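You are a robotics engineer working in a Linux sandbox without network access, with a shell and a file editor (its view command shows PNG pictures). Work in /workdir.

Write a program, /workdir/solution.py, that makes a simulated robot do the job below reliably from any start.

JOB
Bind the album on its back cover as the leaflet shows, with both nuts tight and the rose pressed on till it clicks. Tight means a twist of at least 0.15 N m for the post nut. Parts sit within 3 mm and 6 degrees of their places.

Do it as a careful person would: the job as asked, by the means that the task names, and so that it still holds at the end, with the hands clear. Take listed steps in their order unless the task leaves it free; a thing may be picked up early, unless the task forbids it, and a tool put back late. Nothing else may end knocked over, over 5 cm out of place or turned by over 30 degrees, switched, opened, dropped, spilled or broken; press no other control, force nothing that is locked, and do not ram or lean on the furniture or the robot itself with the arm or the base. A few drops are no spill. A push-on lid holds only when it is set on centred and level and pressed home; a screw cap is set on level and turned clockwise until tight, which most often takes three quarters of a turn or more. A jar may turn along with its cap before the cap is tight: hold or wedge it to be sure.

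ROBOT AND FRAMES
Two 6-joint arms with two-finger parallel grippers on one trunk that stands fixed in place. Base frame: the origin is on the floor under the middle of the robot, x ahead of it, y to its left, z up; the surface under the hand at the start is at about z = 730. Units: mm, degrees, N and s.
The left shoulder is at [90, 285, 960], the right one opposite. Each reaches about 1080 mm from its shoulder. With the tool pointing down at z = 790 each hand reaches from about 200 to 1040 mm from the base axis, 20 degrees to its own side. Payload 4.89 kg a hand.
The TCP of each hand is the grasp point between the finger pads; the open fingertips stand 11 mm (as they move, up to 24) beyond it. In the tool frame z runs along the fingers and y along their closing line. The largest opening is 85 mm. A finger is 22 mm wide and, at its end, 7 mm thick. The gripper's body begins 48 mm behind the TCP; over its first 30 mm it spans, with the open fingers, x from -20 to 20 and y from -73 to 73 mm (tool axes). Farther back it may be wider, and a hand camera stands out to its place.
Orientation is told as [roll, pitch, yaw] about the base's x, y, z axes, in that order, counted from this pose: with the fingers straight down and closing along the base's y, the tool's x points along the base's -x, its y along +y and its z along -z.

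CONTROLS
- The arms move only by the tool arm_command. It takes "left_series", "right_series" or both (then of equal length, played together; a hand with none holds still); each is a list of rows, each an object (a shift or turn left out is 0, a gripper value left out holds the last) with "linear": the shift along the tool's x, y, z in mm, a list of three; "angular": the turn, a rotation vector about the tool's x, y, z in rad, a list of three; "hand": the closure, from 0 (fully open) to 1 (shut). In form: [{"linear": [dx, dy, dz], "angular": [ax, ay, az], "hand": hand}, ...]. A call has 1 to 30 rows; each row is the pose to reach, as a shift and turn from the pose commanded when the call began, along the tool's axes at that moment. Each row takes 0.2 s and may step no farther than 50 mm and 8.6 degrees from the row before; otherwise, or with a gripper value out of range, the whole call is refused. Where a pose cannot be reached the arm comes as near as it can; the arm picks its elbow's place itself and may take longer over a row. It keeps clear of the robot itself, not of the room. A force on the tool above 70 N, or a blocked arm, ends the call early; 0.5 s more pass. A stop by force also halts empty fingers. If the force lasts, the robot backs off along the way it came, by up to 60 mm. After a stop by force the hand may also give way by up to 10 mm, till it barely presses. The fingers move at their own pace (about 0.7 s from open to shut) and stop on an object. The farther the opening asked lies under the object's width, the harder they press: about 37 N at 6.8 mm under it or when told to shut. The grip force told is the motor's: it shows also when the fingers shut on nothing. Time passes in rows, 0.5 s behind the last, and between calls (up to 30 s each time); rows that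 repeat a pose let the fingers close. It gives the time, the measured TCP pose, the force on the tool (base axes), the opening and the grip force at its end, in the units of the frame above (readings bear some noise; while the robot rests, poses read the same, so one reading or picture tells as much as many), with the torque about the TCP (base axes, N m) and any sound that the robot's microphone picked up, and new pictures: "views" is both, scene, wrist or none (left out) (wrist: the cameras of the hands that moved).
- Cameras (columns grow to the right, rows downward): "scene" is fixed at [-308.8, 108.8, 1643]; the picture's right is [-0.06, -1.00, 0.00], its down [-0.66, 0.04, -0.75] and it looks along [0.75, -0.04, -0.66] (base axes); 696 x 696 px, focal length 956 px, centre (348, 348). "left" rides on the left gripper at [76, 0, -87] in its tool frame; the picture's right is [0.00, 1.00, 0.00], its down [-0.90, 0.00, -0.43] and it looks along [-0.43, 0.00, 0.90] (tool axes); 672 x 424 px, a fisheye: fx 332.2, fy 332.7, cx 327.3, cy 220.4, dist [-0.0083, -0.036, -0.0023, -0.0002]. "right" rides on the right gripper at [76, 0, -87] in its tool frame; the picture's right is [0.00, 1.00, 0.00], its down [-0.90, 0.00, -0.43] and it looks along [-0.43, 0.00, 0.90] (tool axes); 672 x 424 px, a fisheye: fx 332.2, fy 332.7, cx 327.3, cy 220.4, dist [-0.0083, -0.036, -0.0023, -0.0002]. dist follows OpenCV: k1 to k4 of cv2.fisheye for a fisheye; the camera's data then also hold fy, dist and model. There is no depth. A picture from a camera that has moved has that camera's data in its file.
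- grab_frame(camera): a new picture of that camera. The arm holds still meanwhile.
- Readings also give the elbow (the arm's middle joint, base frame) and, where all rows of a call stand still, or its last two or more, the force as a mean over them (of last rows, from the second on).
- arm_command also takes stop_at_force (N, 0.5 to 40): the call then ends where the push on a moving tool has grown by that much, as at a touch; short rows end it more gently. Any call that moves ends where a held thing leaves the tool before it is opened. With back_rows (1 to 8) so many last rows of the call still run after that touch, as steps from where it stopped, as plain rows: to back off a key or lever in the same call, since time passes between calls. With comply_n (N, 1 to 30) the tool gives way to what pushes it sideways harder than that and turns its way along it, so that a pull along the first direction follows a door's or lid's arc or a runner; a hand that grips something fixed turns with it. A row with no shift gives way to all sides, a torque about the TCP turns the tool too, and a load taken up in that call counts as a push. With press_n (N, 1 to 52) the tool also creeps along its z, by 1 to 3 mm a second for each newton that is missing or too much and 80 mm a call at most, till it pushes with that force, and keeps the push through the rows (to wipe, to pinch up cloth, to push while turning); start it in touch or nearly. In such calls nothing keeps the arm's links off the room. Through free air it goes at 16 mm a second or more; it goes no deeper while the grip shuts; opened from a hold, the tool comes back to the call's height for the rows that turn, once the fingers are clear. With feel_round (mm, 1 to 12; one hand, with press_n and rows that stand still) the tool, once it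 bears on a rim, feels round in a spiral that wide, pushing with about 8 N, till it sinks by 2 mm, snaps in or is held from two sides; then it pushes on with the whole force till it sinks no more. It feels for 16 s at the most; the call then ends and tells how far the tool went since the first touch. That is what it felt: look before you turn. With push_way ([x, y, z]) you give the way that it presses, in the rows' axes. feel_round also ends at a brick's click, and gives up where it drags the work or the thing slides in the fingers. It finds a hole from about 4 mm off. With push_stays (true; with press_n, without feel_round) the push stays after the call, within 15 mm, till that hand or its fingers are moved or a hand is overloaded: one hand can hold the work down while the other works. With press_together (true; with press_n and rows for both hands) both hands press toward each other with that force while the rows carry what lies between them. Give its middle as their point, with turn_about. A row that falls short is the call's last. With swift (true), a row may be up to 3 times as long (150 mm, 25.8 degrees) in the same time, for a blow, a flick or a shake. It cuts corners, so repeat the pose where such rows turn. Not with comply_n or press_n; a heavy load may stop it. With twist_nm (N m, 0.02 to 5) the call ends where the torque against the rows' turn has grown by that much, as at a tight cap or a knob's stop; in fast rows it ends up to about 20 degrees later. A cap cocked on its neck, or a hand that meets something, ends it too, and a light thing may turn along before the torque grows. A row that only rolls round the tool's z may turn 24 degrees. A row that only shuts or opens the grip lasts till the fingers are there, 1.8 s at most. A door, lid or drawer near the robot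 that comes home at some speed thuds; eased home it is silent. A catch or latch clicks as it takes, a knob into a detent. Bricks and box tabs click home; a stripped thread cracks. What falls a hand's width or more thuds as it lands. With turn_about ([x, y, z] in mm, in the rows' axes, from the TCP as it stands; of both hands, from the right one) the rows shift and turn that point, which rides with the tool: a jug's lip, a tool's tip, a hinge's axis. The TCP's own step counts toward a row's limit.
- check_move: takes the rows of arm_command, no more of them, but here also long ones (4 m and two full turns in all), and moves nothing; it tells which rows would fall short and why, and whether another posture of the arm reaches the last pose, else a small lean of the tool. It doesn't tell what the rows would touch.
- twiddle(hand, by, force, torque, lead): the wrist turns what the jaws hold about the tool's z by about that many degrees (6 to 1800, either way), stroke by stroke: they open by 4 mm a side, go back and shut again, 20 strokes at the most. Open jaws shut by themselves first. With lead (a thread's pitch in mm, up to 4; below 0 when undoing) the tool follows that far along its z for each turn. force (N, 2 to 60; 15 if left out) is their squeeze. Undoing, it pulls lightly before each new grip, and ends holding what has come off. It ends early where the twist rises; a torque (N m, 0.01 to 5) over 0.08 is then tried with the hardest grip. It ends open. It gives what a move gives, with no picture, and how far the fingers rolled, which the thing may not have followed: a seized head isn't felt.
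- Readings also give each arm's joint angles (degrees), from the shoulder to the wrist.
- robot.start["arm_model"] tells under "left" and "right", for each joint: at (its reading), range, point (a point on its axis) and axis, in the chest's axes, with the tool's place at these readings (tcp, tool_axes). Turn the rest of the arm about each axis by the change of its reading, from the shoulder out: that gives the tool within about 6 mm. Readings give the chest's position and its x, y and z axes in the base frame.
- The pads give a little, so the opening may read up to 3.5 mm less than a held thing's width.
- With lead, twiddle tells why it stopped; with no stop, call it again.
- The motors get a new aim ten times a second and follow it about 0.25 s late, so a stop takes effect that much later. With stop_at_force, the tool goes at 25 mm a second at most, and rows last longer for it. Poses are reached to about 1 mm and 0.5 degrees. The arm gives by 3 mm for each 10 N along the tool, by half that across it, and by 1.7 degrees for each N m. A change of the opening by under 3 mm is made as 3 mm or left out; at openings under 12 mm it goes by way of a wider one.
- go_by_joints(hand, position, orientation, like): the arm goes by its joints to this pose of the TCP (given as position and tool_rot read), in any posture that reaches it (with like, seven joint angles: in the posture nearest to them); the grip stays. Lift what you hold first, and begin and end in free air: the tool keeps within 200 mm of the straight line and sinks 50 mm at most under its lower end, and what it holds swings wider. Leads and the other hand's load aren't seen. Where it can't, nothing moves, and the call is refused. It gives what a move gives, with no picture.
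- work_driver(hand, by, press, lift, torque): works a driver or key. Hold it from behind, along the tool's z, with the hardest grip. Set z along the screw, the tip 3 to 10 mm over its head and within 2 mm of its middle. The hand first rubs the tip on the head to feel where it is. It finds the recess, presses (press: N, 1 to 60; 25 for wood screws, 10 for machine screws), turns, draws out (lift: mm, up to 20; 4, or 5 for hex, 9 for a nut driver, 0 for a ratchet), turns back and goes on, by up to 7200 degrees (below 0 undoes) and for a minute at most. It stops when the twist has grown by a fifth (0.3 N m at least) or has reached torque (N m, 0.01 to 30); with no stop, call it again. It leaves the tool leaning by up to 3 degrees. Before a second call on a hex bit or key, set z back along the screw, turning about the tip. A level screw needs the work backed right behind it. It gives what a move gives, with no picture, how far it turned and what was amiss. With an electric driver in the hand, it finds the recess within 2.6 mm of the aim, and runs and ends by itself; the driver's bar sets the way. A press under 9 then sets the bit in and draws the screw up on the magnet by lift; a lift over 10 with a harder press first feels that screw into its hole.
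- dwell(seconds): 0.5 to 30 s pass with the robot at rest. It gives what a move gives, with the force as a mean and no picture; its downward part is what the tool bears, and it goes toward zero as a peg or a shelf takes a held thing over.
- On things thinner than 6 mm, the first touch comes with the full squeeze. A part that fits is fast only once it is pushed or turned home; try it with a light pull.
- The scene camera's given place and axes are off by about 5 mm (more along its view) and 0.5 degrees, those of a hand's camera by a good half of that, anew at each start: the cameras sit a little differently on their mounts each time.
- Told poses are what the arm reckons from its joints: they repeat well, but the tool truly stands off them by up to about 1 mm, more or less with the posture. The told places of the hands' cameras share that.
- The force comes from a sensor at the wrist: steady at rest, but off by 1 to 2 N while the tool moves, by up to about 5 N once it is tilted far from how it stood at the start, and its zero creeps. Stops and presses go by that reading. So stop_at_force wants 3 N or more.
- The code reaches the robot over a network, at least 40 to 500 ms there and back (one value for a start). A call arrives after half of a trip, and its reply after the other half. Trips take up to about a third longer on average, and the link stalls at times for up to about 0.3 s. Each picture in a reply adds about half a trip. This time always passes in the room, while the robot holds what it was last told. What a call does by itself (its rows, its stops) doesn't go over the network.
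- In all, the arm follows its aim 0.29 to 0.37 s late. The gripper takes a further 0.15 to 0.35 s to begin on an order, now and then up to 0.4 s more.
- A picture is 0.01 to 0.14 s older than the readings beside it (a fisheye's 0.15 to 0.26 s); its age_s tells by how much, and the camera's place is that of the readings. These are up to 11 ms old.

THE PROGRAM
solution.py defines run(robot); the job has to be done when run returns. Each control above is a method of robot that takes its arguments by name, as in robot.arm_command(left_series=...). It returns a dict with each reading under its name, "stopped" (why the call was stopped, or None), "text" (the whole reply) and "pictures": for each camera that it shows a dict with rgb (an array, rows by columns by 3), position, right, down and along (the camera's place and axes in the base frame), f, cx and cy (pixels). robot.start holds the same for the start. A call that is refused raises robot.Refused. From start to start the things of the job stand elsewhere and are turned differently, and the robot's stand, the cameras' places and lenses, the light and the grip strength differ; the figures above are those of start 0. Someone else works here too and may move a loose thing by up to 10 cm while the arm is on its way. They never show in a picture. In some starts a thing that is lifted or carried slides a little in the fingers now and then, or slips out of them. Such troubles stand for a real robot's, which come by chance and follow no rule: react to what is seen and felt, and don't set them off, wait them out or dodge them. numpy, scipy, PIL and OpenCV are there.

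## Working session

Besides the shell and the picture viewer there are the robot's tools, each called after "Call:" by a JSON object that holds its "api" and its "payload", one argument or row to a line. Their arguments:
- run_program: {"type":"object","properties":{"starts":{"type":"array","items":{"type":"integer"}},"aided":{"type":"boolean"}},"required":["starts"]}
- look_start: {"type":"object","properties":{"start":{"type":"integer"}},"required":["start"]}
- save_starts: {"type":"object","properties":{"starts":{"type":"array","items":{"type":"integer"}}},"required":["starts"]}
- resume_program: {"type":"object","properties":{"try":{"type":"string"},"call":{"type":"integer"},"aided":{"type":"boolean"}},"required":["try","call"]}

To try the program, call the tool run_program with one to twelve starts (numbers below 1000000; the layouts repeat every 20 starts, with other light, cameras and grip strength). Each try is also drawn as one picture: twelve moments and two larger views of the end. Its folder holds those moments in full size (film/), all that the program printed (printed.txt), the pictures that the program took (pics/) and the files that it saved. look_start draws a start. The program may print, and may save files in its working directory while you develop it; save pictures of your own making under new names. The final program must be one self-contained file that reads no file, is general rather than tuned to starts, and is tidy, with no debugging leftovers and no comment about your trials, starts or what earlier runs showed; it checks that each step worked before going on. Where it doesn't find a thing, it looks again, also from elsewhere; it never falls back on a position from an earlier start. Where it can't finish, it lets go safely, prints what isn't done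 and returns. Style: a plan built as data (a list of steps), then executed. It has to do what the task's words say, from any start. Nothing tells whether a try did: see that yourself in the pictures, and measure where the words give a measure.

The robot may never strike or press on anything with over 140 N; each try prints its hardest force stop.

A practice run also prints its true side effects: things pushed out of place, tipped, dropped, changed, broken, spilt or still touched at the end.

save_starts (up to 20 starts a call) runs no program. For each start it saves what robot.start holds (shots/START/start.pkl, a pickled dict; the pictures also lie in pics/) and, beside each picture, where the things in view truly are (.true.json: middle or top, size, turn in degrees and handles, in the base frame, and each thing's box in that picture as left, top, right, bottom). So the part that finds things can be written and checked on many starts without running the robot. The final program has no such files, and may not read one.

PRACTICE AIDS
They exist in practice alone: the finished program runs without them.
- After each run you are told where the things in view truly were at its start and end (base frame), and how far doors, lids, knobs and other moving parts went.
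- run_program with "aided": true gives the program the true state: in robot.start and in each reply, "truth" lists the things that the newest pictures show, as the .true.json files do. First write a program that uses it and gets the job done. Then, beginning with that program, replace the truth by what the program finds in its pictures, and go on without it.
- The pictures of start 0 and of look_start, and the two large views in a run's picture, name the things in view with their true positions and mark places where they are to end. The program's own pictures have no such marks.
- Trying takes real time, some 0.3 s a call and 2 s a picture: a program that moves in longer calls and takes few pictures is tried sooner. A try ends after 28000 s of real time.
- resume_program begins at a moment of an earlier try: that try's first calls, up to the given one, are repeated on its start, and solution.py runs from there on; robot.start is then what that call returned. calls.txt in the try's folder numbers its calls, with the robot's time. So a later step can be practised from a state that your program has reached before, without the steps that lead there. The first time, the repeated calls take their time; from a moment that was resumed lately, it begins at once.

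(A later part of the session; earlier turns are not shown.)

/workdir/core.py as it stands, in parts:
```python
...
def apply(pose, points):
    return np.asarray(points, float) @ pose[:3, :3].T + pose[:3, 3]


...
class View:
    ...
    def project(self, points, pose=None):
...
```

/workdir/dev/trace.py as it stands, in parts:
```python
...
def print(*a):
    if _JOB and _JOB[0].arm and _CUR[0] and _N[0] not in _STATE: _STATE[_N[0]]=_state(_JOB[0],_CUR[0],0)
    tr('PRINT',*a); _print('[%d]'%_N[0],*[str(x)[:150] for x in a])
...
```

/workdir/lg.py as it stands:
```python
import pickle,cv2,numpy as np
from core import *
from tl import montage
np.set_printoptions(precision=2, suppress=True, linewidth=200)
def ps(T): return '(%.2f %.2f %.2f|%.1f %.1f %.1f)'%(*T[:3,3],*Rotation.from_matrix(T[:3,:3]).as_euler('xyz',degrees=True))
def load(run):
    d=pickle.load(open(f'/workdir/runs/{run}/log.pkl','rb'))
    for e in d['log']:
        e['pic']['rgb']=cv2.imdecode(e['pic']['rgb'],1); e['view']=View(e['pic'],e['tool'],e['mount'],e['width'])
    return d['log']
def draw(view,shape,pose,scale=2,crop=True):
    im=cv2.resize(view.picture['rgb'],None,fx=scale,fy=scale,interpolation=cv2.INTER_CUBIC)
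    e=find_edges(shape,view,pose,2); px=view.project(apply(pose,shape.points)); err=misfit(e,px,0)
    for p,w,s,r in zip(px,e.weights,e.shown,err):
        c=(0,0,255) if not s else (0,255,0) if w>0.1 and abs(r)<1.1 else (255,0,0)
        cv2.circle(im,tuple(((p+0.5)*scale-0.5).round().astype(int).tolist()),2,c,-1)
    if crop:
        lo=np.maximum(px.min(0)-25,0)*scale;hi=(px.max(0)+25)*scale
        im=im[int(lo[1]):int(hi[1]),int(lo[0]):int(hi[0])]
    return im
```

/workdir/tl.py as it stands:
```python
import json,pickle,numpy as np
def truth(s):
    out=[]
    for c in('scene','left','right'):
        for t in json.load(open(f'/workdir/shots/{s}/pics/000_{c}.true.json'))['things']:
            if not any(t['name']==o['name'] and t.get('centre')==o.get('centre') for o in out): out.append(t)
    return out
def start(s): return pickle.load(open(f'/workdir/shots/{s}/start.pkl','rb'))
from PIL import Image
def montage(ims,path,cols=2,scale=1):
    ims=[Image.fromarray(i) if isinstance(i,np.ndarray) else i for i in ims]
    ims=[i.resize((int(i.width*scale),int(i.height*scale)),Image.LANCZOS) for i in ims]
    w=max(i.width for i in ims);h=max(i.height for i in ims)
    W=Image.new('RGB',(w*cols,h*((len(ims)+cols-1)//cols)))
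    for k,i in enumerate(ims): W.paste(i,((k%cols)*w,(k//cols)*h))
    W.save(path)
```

Call:
{"api": "run_program", "payload": {
  "starts": [2,0,5,4,9,12,15,17,18,19],
  "aided": true
}}

```text
start 2: the program ran to its end; ended at 1360 s after 557 calls; force stops 0; side effects: none; picture: runs/032_start2/film.png
truly, at the start (base frame, mm): green album page middle [587.0, 174.0, 742.0], turned 165.0 degrees; spine spacer middle [707.0, 117.0, 740.0], turned 141.0 degrees; yellow album page middle [877.0, -332.0, 742.0], turned -49.0 degrees; spine spacer middle [891.0, -134.0, 740.0], turned 174.0 degrees; pink album page middle [969.0, -240.0, 742.0], turned -43.0 degrees; spine spacer middle [425.0, -60.0, 740.0], turned -142.0 degrees; blue album page middle [447.0, 81.0, 742.0], turned -43.0 degrees; spine spacer middle [739.0, -268.0, 740.0], turned -164.0 degrees; front cover middle [636.0, -184.0, 742.0], turned -44.0 degrees; post nut middle [382.0, 18.0, 742.0], turned -63.0 degrees; post nut middle [496.0, -48.0, 742.0], turned -152.0 degrees; cover rose middle [771.0, -360.0, 745.0], turned 128.0 degrees; album project board middle [707.0, -113.0, 735.0], turned -45.0 degrees; back cover middle [728.0, -92.0, 767.0], turned -45.0 degrees
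truly, at the end (base frame, mm): green album page middle [729.0, -91.0, 746.0], turned -45.0 degrees; spine spacer middle [689.0, -51.0, 747.0], turned 134.0 degrees; yellow album page middle [728.0, -91.0, 757.0], turned -45.0 degrees; spine spacer middle [688.0, -51.0, 770.0], turned 135.0 degrees; pink album page middle [729.0, -92.0, 768.0], turned -45.0 degrees; spine spacer middle [687.0, -51.0, 781.0], turned -46.0 degrees; blue album page middle [728.0, -91.0, 780.0], turned -45.0 degrees; spine spacer middle [689.0, -51.0, 758.0], turned -45.0 degrees; front cover middle [729.0, -91.0, 792.0], turned -45.0 degrees; post nut middle [666.0, -73.0, 795.0], turned -112.0 degrees; post nut middle [710.0, -29.0, 795.0], turned -175.0 degrees; cover rose middle [780.0, -105.0, 798.0], turned -45.0 degrees; door lever middle [573.0, 801.0, 1021.0], turned to -0.0 degrees (shut 0.0, open 40.0)
truly, parts that move: door lever turns from 0 (shut) to 40 (open) degrees: -0 at the start, -0 to -0 on the way, -0 at the end
[555] The album is bound.

start 0: the program ran to its end; ended at 1433 s after 575 calls; force stops 0; side effects: none; picture: runs/032_start0/film.png
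truly, at the start (base frame, mm): green album page middle [593.0, 335.0, 742.0], turned 79.0 degrees; spine spacer middle [665.0, 146.0, 740.0], turned 36.0 degrees; yellow album page middle [912.0, -226.0, 742.0], turned -49.0 degrees; spine spacer middle [878.0, 4.0, 740.0], turned -139.0 degrees; pink album page middle [1039.0, -155.0, 742.0], turned 137.0 degrees; spine spacer middle [594.0, 57.0, 740.0], turned -48.0 degrees; blue album page middle [523.0, 163.0, 742.0], turned -48.0 degrees; spine spacer middle [806.0, -156.0, 740.0], turned -39.0 degrees; front cover middle [662.0, -79.0, 742.0], turned -24.0 degrees; post nut middle [683.0, 247.0, 742.0], turned 51.0 degrees; post nut middle [404.0, 153.0, 742.0], turned -93.0 degrees; cover rose middle [795.0, -265.0, 745.0], turned 76.0 degrees; album project board middle [742.0, -7.0, 735.0], turned -45.0 degrees; back cover middle [764.0, 14.0, 767.0], turned -45.0 degrees
truly, at the end (base frame, mm): green album page middle [763.0, 15.0, 746.0], turned -44.0 degrees; spine spacer middle [723.0, 55.0, 747.0], turned 136.0 degrees; yellow album page middle [764.0, 15.0, 757.0], turned -44.0 degrees; spine spacer middle [723.0, 55.0, 781.0], turned -44.0 degrees; pink album page middle [763.0, 15.0, 768.0], turned -44.0 degrees; spine spacer middle [724.0, 55.0, 758.0], turned -44.0 degrees; blue album page middle [764.0, 14.0, 780.0], turned -44.0 degrees; spine spacer middle [723.0, 55.0, 770.0], turned -44.0 degrees; front cover middle [763.0, 15.0, 792.0], turned -45.0 degrees; post nut middle [745.0, 76.0, 795.0], turned 23.0 degrees; post nut middle [701.0, 32.0, 795.0], turned 170.0 degrees; cover rose middle [814.0, 1.0, 798.0], turned -45.0 degrees
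[342] put on the blue page: the blue page sticks on the posts
[573] The album is bound.

start 5: the program ran to its end; ended at 1528 s after 621 calls; force stops 0; side effects: none; picture: runs/032_start5/film.png
truly, at the start (base frame, mm): green album page middle [544.0, -240.0, 742.0], turned 67.0 degrees; spine spacer middle [474.0, -362.0, 740.0], turned 78.0 degrees; yellow album page middle [385.0, -805.0, 742.0], turned -94.0 degrees; spine spacer middle [486.0, -635.0, 740.0], turned 78.0 degrees; pink album page middle [537.0, -831.0, 742.0], turned 50.0 degrees; spine spacer middle [253.0, -217.0, 738.0], turned -179.0 degrees; blue album page middle [385.0, -255.0, 742.0], turned -93.0 degrees; spine spacer middle [342.0, -645.0, 740.0], turned 104.0 degrees; front cover middle [320.0, -530.0, 742.0], turned -89.0 degrees; post nut middle [295.0, -240.0, 742.0], turned -90.0 degrees; post nut middle [295.0, -300.0, 742.0], turned -90.0 degrees; cover rose middle [497.0, -715.0, 745.0], turned -53.0 degrees; folded yellow t-shirt middle [455.0, -1055.0, 761.0], turned -89.0 degrees; folded yellow t-shirt middle [465.0, -1051.0, 740.0], turned -91.0 degrees; door lever middle [972.0, 211.0, 1021.0], turned to -0.0 degrees (shut 0.0, open 40.0)
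truly, at the end (base frame, mm): green album page middle [450.0, -530.0, 746.0], turned -90.0 degrees; spine spacer middle [451.0, -473.0, 747.0], turned 90.0 degrees; yellow album page middle [450.0, -530.0, 757.0], turned -90.0 degrees; spine spacer middle [450.0, -473.0, 770.0], turned -90.0 degrees; pink album page middle [451.0, -530.0, 768.0], turned -90.0 degrees; spine spacer middle [450.0, -473.0, 781.0], turned 90.0 degrees; blue album page middle [450.0, -531.0, 780.0], turned -90.0 degrees; spine spacer middle [450.0, -473.0, 758.0], turned 90.0 degrees; front cover middle [450.0, -530.0, 792.0], turned -91.0 degrees; post nut middle [481.0, -474.0, 795.0], turned -156.0 degrees; post nut middle [419.0, -473.0, 795.0], turned -134.0 degrees; cover rose middle [475.0, -576.0, 798.0], turned -90.0 degrees; back cover middle [450.0, -530.0, 767.0], turned -90.0 degrees; album project board middle [420.0, -530.0, 735.0], turned -90.0 degrees; album leaflet middle [748.0, -529.0, 863.0], turned -85.0 degrees
truly, parts that move: door lever turns from 0 (shut) to 40 (open) degrees: -0 at the start, -0 to -0 on the way, -0 at the end
[259] put on the third spacer: the spacer does not lie flat on the stack
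[619] The album is bound.

start 4: the program ran to its end; ended at 482 s after 221 calls; force stops 0; side effects: none; picture: runs/032_start4/film.png
truly, at the start (base frame, mm): green album page middle [551.0, -242.0, 742.0], turned 33.0 degrees; spine spacer middle [500.0, -380.0, 740.0], turned -86.0 degrees; yellow album page middle [355.0, -844.0, 742.0], turned 10.0 degrees; spine spacer middle [530.0, -508.0, 740.0], turned 12.0 degrees; pink album page middle [518.0, -835.0, 742.0], turned -88.0 degrees; spine spacer middle [286.0, -354.0, 740.0], turned 172.0 degrees; blue album page middle [385.0, -255.0, 742.0], turned -93.0 degrees; spine spacer middle [319.0, -683.0, 740.0], turned -110.0 degrees; front cover middle [320.0, -530.0, 742.0], turned -89.0 degrees; post nut middle [295.0, -240.0, 742.0], turned -90.0 degrees; post nut middle [295.0, -188.0, 742.0], turned 137.0 degrees; cover rose middle [271.0, -751.0, 745.0], turned 75.0 degrees; back cover middle [450.0, -530.0, 767.0], turned -90.0 degrees; album project board middle [420.0, -530.0, 735.0], turned -90.0 degrees; album leaflet middle [757.0, -560.0, 863.0], turned -83.0 degrees
truly, at the end (base frame, mm): green album page middle [447.0, -535.0, 746.0], turned -92.0 degrees; spine spacer middle [462.0, -455.0, 743.0], turned -91.0 degrees; yellow album page middle [448.0, -535.0, 757.0], turned -91.0 degrees; spine spacer middle [530.0, -512.0, 740.0], turned 12.0 degrees; pink album page middle [518.0, -839.0, 742.0], turned -88.0 degrees; spine spacer middle [286.0, -358.0, 740.0], turned 172.0 degrees; blue album page middle [385.0, -259.0, 742.0], turned -93.0 degrees; spine spacer middle [449.0, -478.0, 747.0], turned -91.0 degrees; front cover middle [320.0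, -534.0, 742.0], turned -89.0 degrees; post nut middle [295.0, -244.0, 742.0], turned -90.0 degrees; post nut middle [295.0, -192.0, 742.0], turned 137.0 degrees; cover rose middle [271.0, -755.0, 745.0], turned 75.0 degrees; back cover middle [449.0, -535.0, 767.0], turned -90.0 degrees; album project board middle [420.0, -534.0, 735.0], turned -90.0 degrees; album leaflet middle [757.0, -560.0, 863.0], turned -83.0 degrees
[183] put on the second spacer: the fingers met something over the spacer
[191] put on the second spacer: the fingers met something over the spacer
[200] put on the second spacer: the fingers missed the spacer
[209] put on the second spacer: the fingers met something over the spacer
[218] put on the second spacer: the fingers missed the spacer
[218] Not done: put on the second spacer; put on the pink page; put on the third spacer; put on the blue page; put on the fourth spacer; put on the front cover; screw

start 9: the program ran to its end; ended at 2073 s after 880 calls; force stops 0; side effects: none; picture: runs/032_start9/film.png
truly, at the start (base frame, mm): green album page middle [606.0, 292.0, 742.0], turned 148.0 degrees; spine spacer middle [693.0, 156.0, 740.0], turned -41.0 degrees; yellow album page middle [901.0, -262.0, 742.0], turned -48.0 degrees; spine spacer middle [896.0, 80.0, 739.0], turned 27.0 degrees; pink album page middle [995.0, -101.0, 742.0], turned -46.0 degrees; spine spacer middle [535.0, 2.0, 740.0], turned 99.0 degrees; blue album page middle [523.0, 163.0, 742.0], turned -48.0 degrees; spine spacer middle [788.0, -134.0, 740.0], turned -79.0 degrees; front cover middle [672.0, -78.0, 742.0], turned -44.0 degrees; post nut middle [400.0, 143.0, 742.0], turned -17.0 degrees; post nut middle [472.0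, 51.0, 742.0], turned -127.0 degrees; cover rose middle [761.0, -233.0, 745.0], turned 90.0 degrees; album project board middle [742.0, -7.0, 735.0], turned -45.0 degrees; back cover middle [764.0, 14.0, 767.0], turned -45.0 degrees; album leaflet middle [956.0, 315.0, 863.0], turned -41.0 degrees
truly, at the end (base frame, mm): green album page middle [764.0, 14.0, 746.0], turned -45.0 degrees; spine spacer middle [724.0, 54.0, 758.0], turned -45.0 degrees; yellow album page middle [764.0, 14.0, 757.0], turned -45.0 degrees; spine spacer middle [723.0, 54.0, 781.0], turned 135.0 degrees; pink album page middle [763.0, 14.0, 768.0], turned -45.0 degrees; spine spacer middle [724.0, 55.0, 770.0], turned 135.0 degrees; blue album page middle [764.0, 14.0, 780.0], turned -45.0 degrees; spine spacer middle [724.0, 54.0, 747.0], turned 135.0 degrees; front cover middle [764.0, 14.0, 792.0], turned -45.0 degrees; post nut middle [702.0, 32.0, 795.0], turned -72.0 degrees; post nut middle [746.0, 76.0, 795.0], turned -145.0 degrees; cover rose middle [877.0, -52.0, 751.0], turned 116.0 degrees
solution.py:1466: UserWarning: Gimbal lock detected. Setting third angle to zero since it is not possible to uniquely determine all angles.
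  r=f(self,*a,**k); after(self,r,*a); return r
[624] press on the rose: the overturned rose is out of reach
[671] press on the rose: the overturned rose is out of reach
[751] press on the rose: the overturned rose is out of reach
[798] press on the rose: the overturned rose is out of reach
[878] press on the rose: the overturned rose is out of reach
[878] Not done: press on the rose

start 12: the program ran to its end; ended at 829 s after 462 calls; force stops 0; side effects: none; picture: runs/032_start12/film.png
truly, at the start (base frame, mm): green album page middle [577.0, 378.0, 742.0], turned 125.0 degrees; spine spacer middle [693.0, 226.0, 740.0], turned -41.0 degrees; yellow album page middle [904.0, -185.0, 742.0], turned 27.0 degrees; spine spacer middle [702.0, 173.0, 740.0], turned -36.0 degrees; pink album page middle [1026.0, -86.0, 742.0], turned -44.0 degrees; spine spacer middle [594.0, 127.0, 740.0], turned -48.0 degrees; blue album page middle [523.0, 233.0, 742.0], turned -48.0 degrees; spine spacer middle [771.0, -122.0, 740.0], turned 140.0 degrees; front cover middle [672.0, -7.0, 742.0], turned -44.0 degrees; post nut middle [396.0, 216.0, 742.0], turned -15.0 degrees; post nut middle [447.0, 160.0, 742.0], turned 21.0 degrees; cover rose middle [924.0, -37.0, 745.0], turned -139.0 degrees; album project board middle [742.0, 64.0, 735.0], turned -45.0 degrees; back cover middle [764.0, 85.0, 767.0], turned -45.0 degrees
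truly, at the end (base frame, mm): green album page middle [764.0, 85.0, 746.0], turned -45.0 degrees; spine spacer middle [725.0, 125.0, 769.0], turned -45.0 degrees; yellow album page middle [765.0, 85.0, 757.0], turned -45.0 degrees; spine spacer middle [672.0, 162.0, 740.0], turned -37.0 degrees; pink album page middle [765.0, 84.0, 768.0], turned -45.0 degrees; spine spacer middle [725.0, 124.0, 758.0], turned -45.0 degrees; blue album page middle [765.0, 86.0, 779.0], turned -45.0 degrees; spine spacer middle [724.0, 125.0, 747.0], turned 135.0 degrees; front cover middle [672.0, -7.0, 742.0], turned -44.0 degrees; post nut middle [397.0, 216.0, 742.0], turned -16.0 degrees; post nut middle [447.0, 160.0, 742.0], turned 21.0 degrees; cover rose middle [925.0, -37.0, 745.0], turned -139.0 degrees
[404] put on the fourth spacer: stopped in row 10 (left hand): the force on the tool changed by as much as was asked; the commanded pose now lies on the row
[410] put on the fourth spacer: stopped in row 10 (left hand): the force on the tool changed by as much as was asked; the commanded pose now lies on the row
[416] put on the fourth spacer: stopped in row 10 (left hand): the force on the tool changed by as much as was asked; the commanded pose now lies on the row
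[422] put on the fourth spacer: stopped in row 10 (left hand): the force on the tool changed by as much as was asked; the commanded pose now lies on the row
[430] put on the fourth spacer: the fingers met something over the spacer
[460] Not done: put on the fourth spacer; put on the front cover; screw on the first nut; screw on the second nut; press on the rose

start 15: the program ran to its end; ended at 1050 s after 568 calls; force stops 0; side effects: none; picture: runs/032_start15/film.png
truly, at the start (base frame, mm): green album page middle [571.0, 209.0, 742.0], turned -102.0 degrees; spine spacer middle [658.0, 49.0, 740.0], turned -41.0 degrees; yellow album page middle [877.0, -332.0, 742.0], turned -49.0 degrees; spine spacer middle [863.0, 43.0, 734.0], turned 12.0 degrees; pink album page middle [969.0, -240.0, 742.0], turned -43.0 degrees; spine spacer middle [559.0, -50.0, 740.0], turned -48.0 degrees; blue album page middle [488.0, 57.0, 742.0], turned -48.0 degrees; spine spacer middle [771.0, -262.0, 740.0], turned -39.0 degrees; front cover middle [665.0, -227.0, 742.0], turned 31.0 degrees; post nut middle [361.0, 16.0, 742.0], turned 10.0 degrees; post nut middle [474.0, -45.0, 742.0], turned -158.0 degrees; cover rose middle [772.0, -363.0, 745.0], turned -111.0 degrees; album project board middle [707.0, -113.0, 735.0], turned -45.0 degrees; back cover middle [728.0, -92.0, 767.0], turned -45.0 degrees; album leaflet middle [935.0, 182.0, 863.0], turned -44.0 degrees
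truly, at the end (base frame, mm): green album page middle [729.0, -91.0, 746.0], turned -45.0 degrees; spine spacer middle [689.0, -51.0, 758.0], turned -45.0 degrees; yellow album page middle [728.0, -91.0, 757.0], turned -45.0 degrees; spine spacer middle [689.0, -51.0, 770.0], turned -45.0 degrees; pink album page middle [729.0, -91.0, 768.0], turned -45.0 degrees; spine spacer middle [688.0, -50.0, 747.0], turned -45.0 degrees; blue album page middle [729.0, -91.0, 779.0], turned -45.0 degrees; spine spacer middle [711.0, -77.0, 758.0], turned 133.0 degrees; front cover middle [666.0, -227.0, 742.0], turned 31.0 degrees; post nut middle [362.0, 16.0, 742.0], turned 10.0 degrees; post nut middle [475.0, -44.0, 742.0], turned -158.0 degrees; cover rose middle [772.0, -363.0, 745.0], turned -111.0 degrees
[417] put on the fourth spacer: no loose spacer is to be seen
[447] put on the fourth spacer: no loose spacer is to be seen
[477] put on the fourth spacer: no loose spacer is to be seen
[507] put on the fourth spacer: no loose spacer is to be seen
[537] put on the fourth spacer: no loose spacer is to be seen
[567] put on the fourth spacer: no loose spacer is to be seen
[567] Not done: put on the fourth spacer; put on the front cover; screw on the first nut; screw on the second nut; press on the rose

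start 17: the program ran to its end; ended at 2006 s after 815 calls; force stops 0; side effects: none; picture: runs/032_start17/film.png
truly, at the start (base frame, mm): green album page middle [619.0, 233.0, 742.0], turned 107.0 degrees; spine spacer middle [693.0, 85.0, 740.0], turned -41.0 degrees; yellow album page middle [912.0, -297.0, 742.0], turned -49.0 degrees; spine spacer middle [896.0, 3.0, 740.0], turned 71.0 degrees; pink album page middle [990.0, -144.0, 742.0], turned -18.0 degrees; spine spacer middle [594.0, -14.0, 740.0], turned -48.0 degrees; blue album page middle [523.0, 92.0, 742.0], turned -48.0 degrees; spine spacer middle [745.0, -230.0, 740.0], turned 151.0 degrees; front cover middle [672.0, -148.0, 742.0], turned -44.0 degrees; post nut middle [450.0, 2.0, 742.0], turned -180.0 degrees; post nut middle [518.0, -35.0, 742.0], turned 124.0 degrees; cover rose middle [798.0, -353.0, 745.0], turned 18.0 degrees; album leaflet middle [952.0, 232.0, 863.0], turned -49.0 degrees; album project board middle [742.0, -78.0, 735.0], turned -45.0 degrees; back cover middle [764.0, -57.0, 767.0], turned -45.0 degrees
truly, at the end (base frame, mm): green album page middle [763.0, -57.0, 746.0], turned -45.0 degrees; spine spacer middle [724.0, -17.0, 770.0], turned -44.0 degrees; yellow album page middle [765.0, -56.0, 757.0], turned -44.0 degrees; spine spacer middle [723.0, -17.0, 781.0], turned 135.0 degrees; pink album page middle [764.0, -57.0, 768.0], turned -44.0 degrees; spine spacer middle [724.0, -17.0, 758.0], turned -44.0 degrees; blue album page middle [765.0, -56.0, 780.0], turned -45.0 degrees; spine spacer middle [723.0, -17.0, 747.0], turned 135.0 degrees; front cover middle [763.0, -57.0, 792.0], turned -45.0 degrees; post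 nut middle [745.0, 5.0, 795.0], turned 173.0 degrees; post nut middle [702.0, -39.0, 795.0], turned -157.0 degrees; cover rose middle [814.0, -70.0, 798.0], turned -45.0 degrees; door lever middle [609.0, 837.0, 1021.0], turned to -0.0 degrees (shut 0.0, open 40.0)
truly, parts that move: door lever turns from 0 (shut) to 40 (open) degrees: -0 at the start, -0 to -0 on the way, -0 at the end
[92] put on the green page: stopped in row 11 (right hand): the held thing left the tool; the commanded pose is now the measured one
solution.py:1466: UserWarning: Gimbal lock detected. Setting third angle to zero since it is not possible to uniquely determine all angles.
  r=f(self,*a,**k); after(self,r,*a); return r
[813] The album is bound.

start 18: the program ran to its end; ended at 1213 s after 554 calls; force stops 0; side effects: none; picture: runs/032_start18/film.png
truly, at the start (base frame, mm): green album page middle [585.0, -183.0, 742.0], turned -63.0 degrees; spine spacer middle [550.0, -330.0, 740.0], turned -86.0 degrees; yellow album page middle [435.0, -755.0, 742.0], turned -94.0 degrees; spine spacer middle [645.0, -580.0, 739.0], turned 113.0 degrees; pink album page middle [570.0, -785.0, 742.0], turned 84.0 degrees; spine spacer middle [410.0, -330.0, 740.0], turned -93.0 degrees; blue album page middle [435.0, -205.0, 742.0], turned -93.0 degrees; spine spacer middle [420.0, -609.0, 740.0], turned 156.0 degrees; front cover middle [370.0, -480.0, 742.0], turned -89.0 degrees; post nut middle [319.0, -202.0, 742.0], turned -63.0 degrees; post nut middle [325.0, -274.0, 742.0], turned -8.0 degrees; cover rose middle [311.0, -599.0, 745.0], turned -39.0 degrees; folded yellow t-shirt middle [505.0, -1004.0, 761.0], turned -89.0 degrees; folded yellow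 t-shirt middle [515.0, -1000.0, 740.0], turned -91.0 degrees
truly, at the end (base frame, mm): green album page middle [502.0, -479.0, 746.0], turned -90.0 degrees; spine spacer middle [501.0, -423.0, 758.0], turned -90.0 degrees; yellow album page middle [502.0, -480.0, 757.0], turned -90.0 degrees; spine spacer middle [502.0, -423.0, 747.0], turned 90.0 degrees; pink album page middle [502.0, -480.0, 768.0], turned -90.0 degrees; spine spacer middle [501.0, -423.0, 770.0], turned -90.0 degrees; blue album page middle [502.0, -480.0, 779.0], turned -90.0 degrees; spine spacer middle [502.0, -455.0, 758.0], turned 90.0 degrees; front cover middle [370.0, -480.0, 742.0], turned -89.0 degrees; post nut middle [319.0, -202.0, 742.0], turned -63.0 degrees; post nut middle [325.0, -274.0, 742.0], turned -8.0 degrees; cover rose middle [312.0, -599.0, 745.0], turned -39.0 degrees; back cover middle [501.0, -480.0, 767.0], turned -90.0 degrees; album project board middle [470.0, -480.0, 735.0], turned -90.0 degrees; album leaflet middle [834.0, -429.0, 863.0], turned -97.0 degrees
[400] put on the fourth spacer: no loose spacer is to be seen
[431] put on the fourth spacer: no loose spacer is to be seen
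[462] put on the fourth spacer: no loose spacer is to be seen
[493] put on the fourth spacer: no loose spacer is to be seen
[523] put on the fourth spacer: no loose spacer is to be seen
[553] put on the fourth spacer: no loose spacer is to be seen
[553] Not done: put on the fourth spacer; put on the front cover; screw on the first nut; screw on the second nut; press on the rose

start 19: the program ran to its end; ended at 1483 s after 669 calls; force stops 0; side effects: none; picture: runs/032_start19/film.png
truly, at the start (base frame, mm): green album page middle [619.0, 284.0, 742.0], turned 107.0 degrees; spine spacer middle [667.0, 142.0, 740.0], turned 163.0 degrees; yellow album page middle [912.0, -226.0, 742.0], turned -49.0 degrees; spine spacer middle [857.0, 92.0, 740.0], turned -52.0 degrees; pink album page middle [1044.0, -107.0, 742.0], turned -41.0 degrees; spine spacer middle [594.0, 57.0, 740.0], turned -48.0 degrees; blue album page middle [523.0, 163.0, 742.0], turned -48.0 degrees; spine spacer middle [832.0, -148.0, 740.0], turned 156.0 degrees; front cover middle [683.0, -93.0, 742.0], turned -56.0 degrees; post nut middle [430.0, 141.0, 742.0], turned 58.0 degrees; post nut middle [477.0, 69.0, 742.0], turned -96.0 degrees; cover rose middle [926.0, -23.0, 745.0], turned -56.0 degrees; album project board middle [742.0, -7.0, 735.0], turned -45.0 degrees; back cover middle [764.0, 14.0, 767.0], turned -45.0 degrees; album leaflet middle [996.0, 272.0, 863.0], turned -42.0 degrees
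truly, at the end (base frame, mm): green album page middle [765.0, 14.0, 746.0], turned -44.0 degrees; spine spacer middle [724.0, 54.0, 747.0], turned 136.0 degrees; yellow album page middle [764.0, 14.0, 757.0], turned -44.0 degrees; spine spacer middle [724.0, 54.0, 781.0], turned -44.0 degrees; pink album page middle [764.0, 14.0, 768.0], turned -45.0 degrees; spine spacer middle [724.0, 53.0, 758.0], turned -45.0 degrees; blue album page middle [765.0, 13.0, 780.0], turned -45.0 degrees; spine spacer middle [724.0, 53.0, 770.0], turned 135.0 degrees; front cover middle [764.0, 13.0, 792.0], turned -45.0 degrees; post nut middle [746.0, 76.0, 795.0], turned 16.0 degrees; post nut middle [702.0, 32.0, 795.0], turned -165.0 degrees; cover rose middle [815.0, -1.0, 798.0], turned -45.0 degrees
[667] The album is bound.
```

```bash
cd /workdir; grep -c "TEST DROP" runs/032_start*/trace.txt | sed 's/.*start//;s/.trace.txt//' | tr '\n' ' '; for s in 15 18; do echo; ./tr 032_start$s 140 | awk '/DONE put on the yellow/,/DONE put on the second spacer/' | grep -E "LOOKFOR|PRINT|CHOOSE|spine"; done; ./w 032_start4 168 218 | grep -E "LOOKFOR|CHOOSE| > "; ./w 032_start12 385 460 | grep -E "LOOKFOR|CHOOSE| > |DROP"; ./w 032_start9 570 630 | grep -E "LOOKFOR|EXAM|DROP|tipped"; ./w 032_start5 248 275 | grep -v follow
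```

```text
0:4 12:7 15:6 17:11 18:6 19:9 2:7 4:3 5:8 9:8 
[200] CHOOSE spacer right direct (0.00 0.00 -16.50|0.0 0.0 -90.0)
[211] PRINT put on the second spacer: TEST DROP
[217] LOOKFOR spacer (-56.96 -0.08 74.86|-0.2 0.1 0.1) -> None
[224] LOOKFOR spacer (-56.96 -0.08 74.86|-0.2 0.1 0.1) -> None
[233]   spine -9.8
[234] CHOOSE spacer right direct (0.00 0.00 -16.50|0.0 0.0 -90.0)
[261]   spine -1.0

[182] CHOOSE spacer right direct (0.00 0.00 -16.50|0.0 0.0 90.0)
[193] PRINT put on the second spacer: TEST DROP
[198] LOOKFOR spacer (-57.27 0.30 76.15|0.0 0.1 -180.0) -> None
[205] LOOKFOR spacer (-57.27 0.30 76.15|0.0 0.1 -180.0) -> None
[213]   spine -6.7
[214] CHOOSE spacer right direct (0.00 0.00 -16.50|0.0 0.0 -90.0)
[241]   spine -1.2
[176] LOOKFOR spacer (-57.09 0.51 82.07|-0.2 0.2 0.1) -> (-82.13 11.75 6.45|-0.3 -13.8 1.1)
[177] CHOOSE spacer right relay (12.00 0.00 -16.50|0.0 0.0 -90.0)
[183]   >  {saf: 6} [450.1, -441.1, 772.3] [0.3, 0.0, 2.6] [0.03, -0.12, 0.04] 29.6 [' touch']
[185] CHOOSE spacer right relay (-29.43 1.30 -33.91|24.3 -9.1 -94.1)
[191]   >  {saf: 6} [506.2, -446.9, 774.7] [1.1, 1.7, 2.7] [-0.22, 0.16, 0.07] 29.2 [' touch']
[193] CHOOSE spacer right relay (35.32 -1.30 -0.09|32.4 8.5 -84.7)
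[199]   >  {saf: 6} [436.4, -435.8, 769.9] [0.0, 0.9, 2.0] [-0.12, 0.04, 0.08] 29.6 [' touch']
[203] CHOOSE spacer right relay (-3.17 -1.81 -26.39|40.9 10.7 -80.9)
[209]   >  {saf: 6} [487.3, -434.0, 768.2] [1.6, 1.1, 1.1] [-0.07, 0.07, 0.1] 29.6 [' touch']
[211] CHOOSE spacer right relay (-36.00 -1.30 -16.61|0.0 10.0 -90.0)
[217]   >  {saf: 6} [498.2, -437.3, 766.5] [-0.1, -0.8, 1.2] [0.15, 0.02, 0.03] 29.6 [' touch']
[385]   >  {saf: 5} [722.6, 125.5, 801.5] [0.5, 0.5, 0.5] [-0.07, 0.02, 0.02] 14.4 [' touch']
[386]   >  {'press_n': 20} [723.7, 126.3, 800.5] [-4.2, -3.3, 20.1] [-0.13, 0.2, 0.01] 14.8 []
[393] CHOOSE spacer left relay (-36.00 -0.00 -16.50|0.0 0.0 -90.0)
[399] LOOKFOR spacer (-105.90 18.84 2.82|0.3 -0.2 8.6) -> (-93.83 -9.07 4.14|-0.1 -0.2 6.2)
[400] CHOOSE spacer left direct (0.00 0.00 -16.50|0.0 0.0 -90.0)
[404]   >  {saf: 6} [690.6, 145.3, 794.5] [1.7, 0.5, 3.2] [-0.12, 0.17, 0.03] 28.8 [' touch']
[406] CHOOSE spacer left direct (0.00 0.00 -16.50|0.0 0.0 -90.0)
[410]   >  {saf: 6} [690.8, 144.9, 794.5] [0.7, 0.9, 2.9] [-0.1, 0.15, 0.02] 28.8 [' touch']
[412] CHOOSE spacer left direct (0.00 0.00 -16.50|0.0 0.0 -90.0)
[416]   >  {saf: 6} [690.7, 145.4, 794.5] [1.0, 0.6, 3.3] [-0.11, 0.11, 0.02] 28.8 [' touch']
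[418] CHOOSE spacer left direct (0.00 0.00 -16.50|0.0 0.0 -90.0)
[422]   >  {saf: 6} [690.8, 145.5, 794.7] [1.3, 0.3, 2.4] [-0.07, 0.17, 0.01] 28.8 [' touch']
[424] CHOOSE spacer left direct (0.00 0.00 -16.50|0.0 0.0 -90.0)
[430]   >  {saf: 6} [690.4, 145.3, 772.3] [-0.8, 2.6, 2.5] [-0.2, 0.2, -0.02] 28.4 [' touch']
[432] CHOOSE spacer left relay (36.56 1.30 -12.95|-8.1 9.9 88.6)
[448] CHOOSE spacer left direct (0.00 0.00 -16.50|0.0 0.0 -90.0)
[460] PRINT put on the fourth spacer: TEST DROP
[596] PRINT press on the rose: TEST DROP
[606] LOOKFOR rose (70.47 -12.92 84.00|-0.3 -0.1 -43.3) -> None
[613] LOOKFOR rose (70.47 -12.92 84.00|-0.3 -0.1 -43.3) -> None
[624] EXAMINE rose [884.13 -49.98 745.3 ] ('(879.07 -51.88 752.79|-25.4 90.0 0.0)', (90.0))
== 032_start5
[248]   lined (0.22 -0.14 -0.69|-0.1 -0.2 -0.2)
[250]   hold (0.17 0.29 -16.05|0.7 -0.2 89.8) s0.79 w 20.0 F [-0.2 -0.2  0. ] at (-57.31 -0.02 61.65|0.2 -0.6 179.8)
[252]   hold (-1.33 0.56 -12.62|3.2 -1.2 89.4) s0.43 w 20.0 F [0.1 0.5 3. ] at (-56.85 -1.55 38.36|2.6 -0.7 179.8)
[256]   >  {saf: 5} [450.4, -471.9, 798.0] [0.2, -0.3, 0.0] [0.01, 0.02, -0.02] 14.0 [' touch']
[257]   >  {'press_n': 20} [451.2, -471.4, 797.8] [-2.9, 4.8, 24.7] [-0.22, 0.16, -0.06] 14.8 []
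[258]   >  {} [450.7, -472.2, 796.2] [-0.2, 0.0, 0.1] [-0.01, -0.01, -0.03] 20.0 [' the held thing left the tool; 
[259]   felt ((-57, 0), 17.75) 31.90
[259]   spine -2.8
[259] PRINT put on the third spacer: the spacer does not lie flat on the stack
[264] LOOKFOR spacer (-57.00 0.00 34.75|0.0 0.0 180.0) -> None
[271] LOOKFOR spacer (-57.00 0.00 34.75|0.0 0.0 180.0) -> None
[275]   >  {saf: 5} [450.6, -471.7, 798.0] [0.2, 0.3, 1.3] [-0.04, -0.03, -0.02] 13.6 [' touch']
```

```bash
cd /workdir; cat > /tmp/p.py <<'EOF'
from lg import *
ims=[]
for s,ns,k in ((15,(212,224),2),(18,(194,205),2),(4,(172,183),2),(4,(179,183),2),(12,(394,404),2),(9,(614,624),2)):
    L=[e for e in load(f'032_start{s}') if ns[0]<=e['n']<=ns[1]]
    print([e['n'] for e in L])
    for e in (L[0],L[-1]):
        c=apply(e['album'],(-45,0,10)) if s!=9 else np.array([879,-52,750.])
        x,y=e['view'].project(c); r=100 if s!=9 else 50
        ims.append(cv2.resize(cv2.getRectSubPix(e['pic']['rgb'],(2*r,2*r),(float(x),float(y))),(320,320),interpolation=cv2.INTER_CUBIC))
montage(ims,'/workdir/v/a.png',4,1)
EOF
./py /tmp/p.py
```

```text
[215, 217, 219, 221, 224]
[196, 198, 200, 202, 205]
[174, 176, 179, 182]
[179, 182]
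[395, 397, 399, 402]
[615, 617, 619, 621, 624]
```

View /workdir/v/a.png

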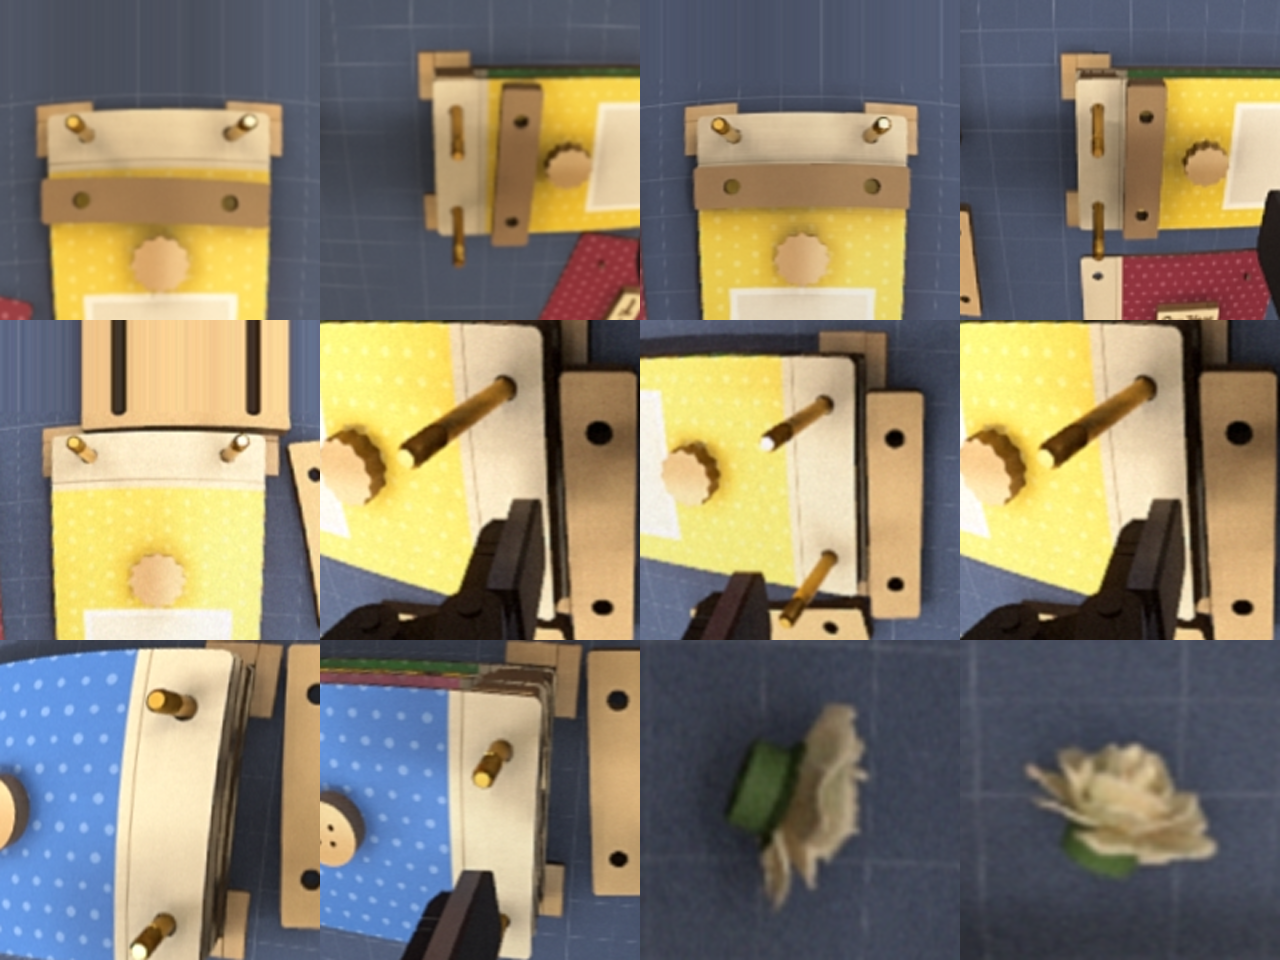

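```bash
cd /workdir && wc -l src/*.py && cat src/a_head.py src/b_kit.py
```

```text
   73 src/a_head.py
  144 src/b_kit.py
  291 src/c_vision.py
  151 src/d_arm.py
  785 src/e_job.py
 1444 total
"""Binds the post-bound album: stacks the sheets and spacers on the back cover's
posts, screws both nuts tight and presses the rose onto the front cover.

Units are mm, degrees and N. A pose is a 4 x 4 matrix in the base frame. A part's
own frame lies in the middle of its top face, with x away from the album's spine.
"""
from collections import namedtuple
from dataclasses import dataclass
from itertools import product

import cv2
import numpy as np
from numpy.linalg import inv, norm
from scipy import fft, ndimage
from scipy.spatial.transform import Rotation


class Trouble(Exception):
    """A step did not go as it should."""


# ---------------------------------------------------------------- geometry

UP = np.array([0.0, 0.0, 1.0])


def frame(at=(0, 0, 0), turn=(0, 0, 0)):
    """The pose with this origin and this rotation vector."""
    pose = np.eye(4)
    pose[:3, :3] = cv2.Rodrigues(np.radians(np.array(turn, float)))[0]
    pose[:3, 3] = at
    return pose


def level(at, yaw):
    return frame(at, (0, 0, yaw))


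def apply(pose, points):
    return np.asarray(points, float) @ pose[:3, :3].T + pose[:3, 3]


def raised(pose, height):
    return frame(height * UP) @ pose


def unit(vectors):
    return vectors / norm(vectors, axis=-1, keepdims=True)


def sine(angle):
    return np.sin(np.radians(angle))


def yaw_of(pose):
    return np.degrees(np.arctan2(pose[1, 0] - pose[0, 1], pose[0, 0] + pose[1, 1]))


def tilt_of(pose):
    return np.degrees(np.arccos(np.clip(pose[2, 2], -1, 1)))


def turn_of(pose):
    return Rotation.from_matrix(pose[:3, :3]).as_rotvec(degrees=True)


def apart(a, b):
    """Horizontal distance between two poses."""
    return norm(a[:2, 3] - b[:2, 3])


FINGERS_DOWN = frame(turn=(0, 180, 0))


# ---------------------------------------------------------------- the kit

MAT_TOP = 736.0
MAT_DEPTH = 6.0
COVER_DEPTH = 3.5       # from the mat to where the fingers feel the back cover
MAT = (np.array([0.0, -30.0]), np.array([360.0, 160.0]))    # middle, half size (album's frame)
POSTS = np.array([[-57.0, 31.0, 0.0], [-57.0, -31.0, 0.0]])
POST_HEIGHT = 60.0
SPINE = (-57, 0)        # midway between the posts
PITCH = 1.0             # of the posts' thread
TIGHT = 0.22            # N m; the twist that the nuts are given
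STUD_HEIGHT = 5.0

# Mixes of red, green and blue that fall where an edge is crossed outward.
WARM = (1.0, 0.0, -0.4)
LIGHT = (0.45, 0.45, 0.45)
CREAM = (0.5, 0.7, -0.5)
BROWN = (1.0, 0.0, -1.0)

Outline = namedtuple("Outline", "points normals mixes groups faint")


def outline(*edges, faint=()):
    """Gathers the samples of some edges; bright light may wipe out the faint ones."""
    rows = [row + (group, group >= len(edges))
            for group, edge in enumerate((*edges, *faint)) for row in edge]
    return Outline(*(np.array(column) for column in zip(*rows)))


def line(start, end, mix, step=3):
    """Samples of a straight edge whose outside lies to the right."""
    start, run = np.array(start + (0,), float), np.subtract(end + (0,), start + (0,))
    count = int(norm(run) / step)
    return [(start + run * (k + 0.5) / count, np.cross(unit(run), UP), mix) for k in range(count)]


def arc(middle, radius, mix, angles=range(0, 360, 18)):
    """Samples of a round edge; a negative radius makes it a hole."""
    ways = [level((0, 0, 0), angle)[:3, 0] for angle in angles]
    return [(middle + radius * way, way, mix) for way in ways]


def petal(start, tip, end):
    """Samples of a third of an ellipse through three points of a petal's rim."""
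    middle = np.add(start, end) - tip
    axes = np.array([tip - middle, np.subtract(end, start) / np.sqrt(3), UP])
    return [(middle + way @ axes, unit(np.cross(np.cross(UP, way) @ axes, UP)), mix)
            for _, way, mix in arc(middle, 1, CREAM, range(-60, 61, 12))]


def sheet_outline(tint, pale, photo):
    """tint falls from a sheet's paper to what it lies on, pale from its spine and photo to the paper."""
    spine = (line((-42, 48), (-64, 48), WARM) + line((-68, 44), (-68, -44), WARM)
             + line((-64, -48), (-42, -48), WARM))
    paper = [line((-38, -48), (64, -48), tint), line((68, -44), (68, 44), tint),
             line((64, 48), (-38, 48), tint), line((-40, -46), (-40, 46), pale)]
    if photo:
        paper.append(line((18, -35), (60, -35), pale) + line((62, -33), (62, 33), pale)
                     + line((60, 35), (18, 35), pale))
    return outline(spine, *(arc(post, -3.5, WARM) for post in POSTS), faint=paper)


BACK_COVER = outline(line((-38, -48), (48, -48), BROWN), line((68, -28), (68, 28), BROWN),
                     line((48, 48), (-38, 48), BROWN), line((-68, 28), (-68, -28), WARM),
                     line((-40, -46), (-40, 46), LIGHT))
HOLDERS = outline(line((-76.4, -32), (-76.4, -55), WARM) + line((-75, -56.4), (-52, -56.4), WARM),
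                  line((52, -56.4), (75, -56.4), WARM) + line((76.4, -55), (76.4, -32), WARM),
                  line((76.4, 32), (76.4, 55), WARM) + line((75, 56.4), (52, 56.4), WARM),
                  line((-52, 56.4), (-75, 56.4), WARM) + line((-76.4, 55), (-76.4, 32), WARM))
SPACER = outline(line((10, -45), (10, 45), WARM) + line((8, 48), (-8, 48), WARM, 2),
                 line((-10, 45), (-10, -45), WARM) + line((-8, -48), (8, -48), WARM, 2),
                 arc((0, 31, 0), -3.5, WARM), arc((0, -31, 0), -3.5, WARM))
NUT = outline(arc((0, 0, 0), 10.7, WARM, range(0, 360, 10)), arc((0, 0, 0), -3.1, WARM))
NUT_UNDERSIDE = outline(arc((0, 0, 0), 10.7, WARM, range(0, 360, 10)), arc((0, 0, 3), -3.1, WARM))
ROSE = outline(petal((0.0, 17.0, -1.5), (-8.5, 17.3, 0.4), (-11.1, 12.0, 0.1))
               + petal((11.6, 13.5, -1.1), (8.2, 16.7, 1.2), (3.7, 16.6, 1.7))
               + petal((15.9, 0.6, -1.7), (16.6, 7.3, 1.0), (12.6, 9.5, 2.0))
               + petal((8.6, -14.2, 0.0), (14.7, -10.7, 1.6), (15.2, -6.6, 0.5))
               + petal((-4.9, -14.0, -1.0), (-0.6, -17.2, 1.4), (3.2, -14.9, 1.1))
               + petal((-14.8, -7.0, 0.6), (-13.0, -11.7, 0.8), (-9.0, -14.0, 1.1))
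               + petal((-16.2, 6.8, 0.4), (-19.2, 1.7, 0.5), (-17.7, -2.6, 1.2)))


Body = namedtuple("Body", "points belt tilts")


def round_body(rims, belt, tilts):
    """A body with rims (radius, height) that is widest at belt and may lie overturned at tilts."""
    points = [point for radius, z in rims for point, _, _ in arc((0, 0, z), radius, None)]
    return Body(np.array(points), belt * UP, tilts)


@dataclass(frozen=True, eq=False)
class Kind:
    """What is known about one kind of part."""
    name: str
    outline: Outline
    half: tuple         # half of its length and width
    depth: float        # from its frame down to its underside
    grip: tuple         # where the fingertips go
    widths: dict        # the grip's width for each turn of the hand about that point
    fitting: tuple      # the turns in which it can be put on the album
    repeat: int = 360   # the turn after which it looks the same
    guises: tuple = ()  # rotations that a first match of its outline may overlook
    waist: float = 0    # how far along y from the grip its handle is widest
    body: Body = None   # the round shape of a small part, which may roll over

    @property
    def small(self):
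        """Too small for a picture to tell its height and tilt well."""
        return self.body is not None

    def turns(self, reach):
        """The range of turns worth trying when its own is known to within reach."""
        return (-reach, reach + 1) if self.repeat > 1 else (0, 1)


def page(name, tint, pale, widths, waist=0):
    return Kind(name, sheet_outline(tint, pale, True), (68, 48), 2, (2, 0, 1.2), widths, (0, 15, -15),
                waist=waist)


ANY_TURN = tuple(range(-165, 181, 15))
KINDS = {kind.name: kind for kind in (
    page("green page", (-0.5, 1.0, -0.5), (1, 0, 0), dict.fromkeys(range(-150, 181, 30), 26)),
    page("yellow page", (0.5, 0.5, -0.8), (0, 0, 1), dict.fromkeys(ANY_TURN, 26)),
    page("pink page", (1.0, -0.6, 0.0), (0, 1.3, 0), {0: 24, 180: 24, 90: 26, -90: 26}, 4.5),
    page("blue page", (-0.7, 0.0, 1.0), (1, 0, 0), dict.fromkeys(ANY_TURN, 24)),
    Kind("front cover", sheet_outline((1.0, -0.6, -0.5), (0, 1, 0), False), (68, 48), 3, (6, -8, 1.2),
         {0: 20, 180: 20, 90: 44, -90: 44}, (0,)),
    Kind("spacer", SPACER, (10, 48), 9, (0, 0, -7.5), {90: 20, -90: 20}, (90, -90), 180,
         guises=((0, 20, 0), (0, -20, 0))),
    Kind("nut", NUT, (11, 11), 12, (0, 0, -9.5), dict.fromkeys(ANY_TURN, 22), ANY_TURN, 1,
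         body=round_body(((11, 0), (11, -9), (6, -12)), -4.5, (90, 180))),
    Kind("rose", ROSE, (18, 18), 11, (0, 0, -9), dict.fromkeys(ANY_TURN, 31), ANY_TURN,
         guises=tuple((0, 0, 360 * k / 7) for k in range(1, 7)),
         body=round_body(((7, 8), (17.5, 1), (7, -11)), -1, (0, 45, 90, 135, 180))),
)}


# The colour of each sheet's paper, measured against its cream spine.
SHADES = {"back cover": (1, 0.75, 0.67), "front cover": (1, 0.43, 0.6), "green page": (0.6, 1, 0.63),
          "yellow page": (1, 1, 0.6), "pink page": (1, 0.77, 1), "blue page": (0.38, 0.65, 1)}
```

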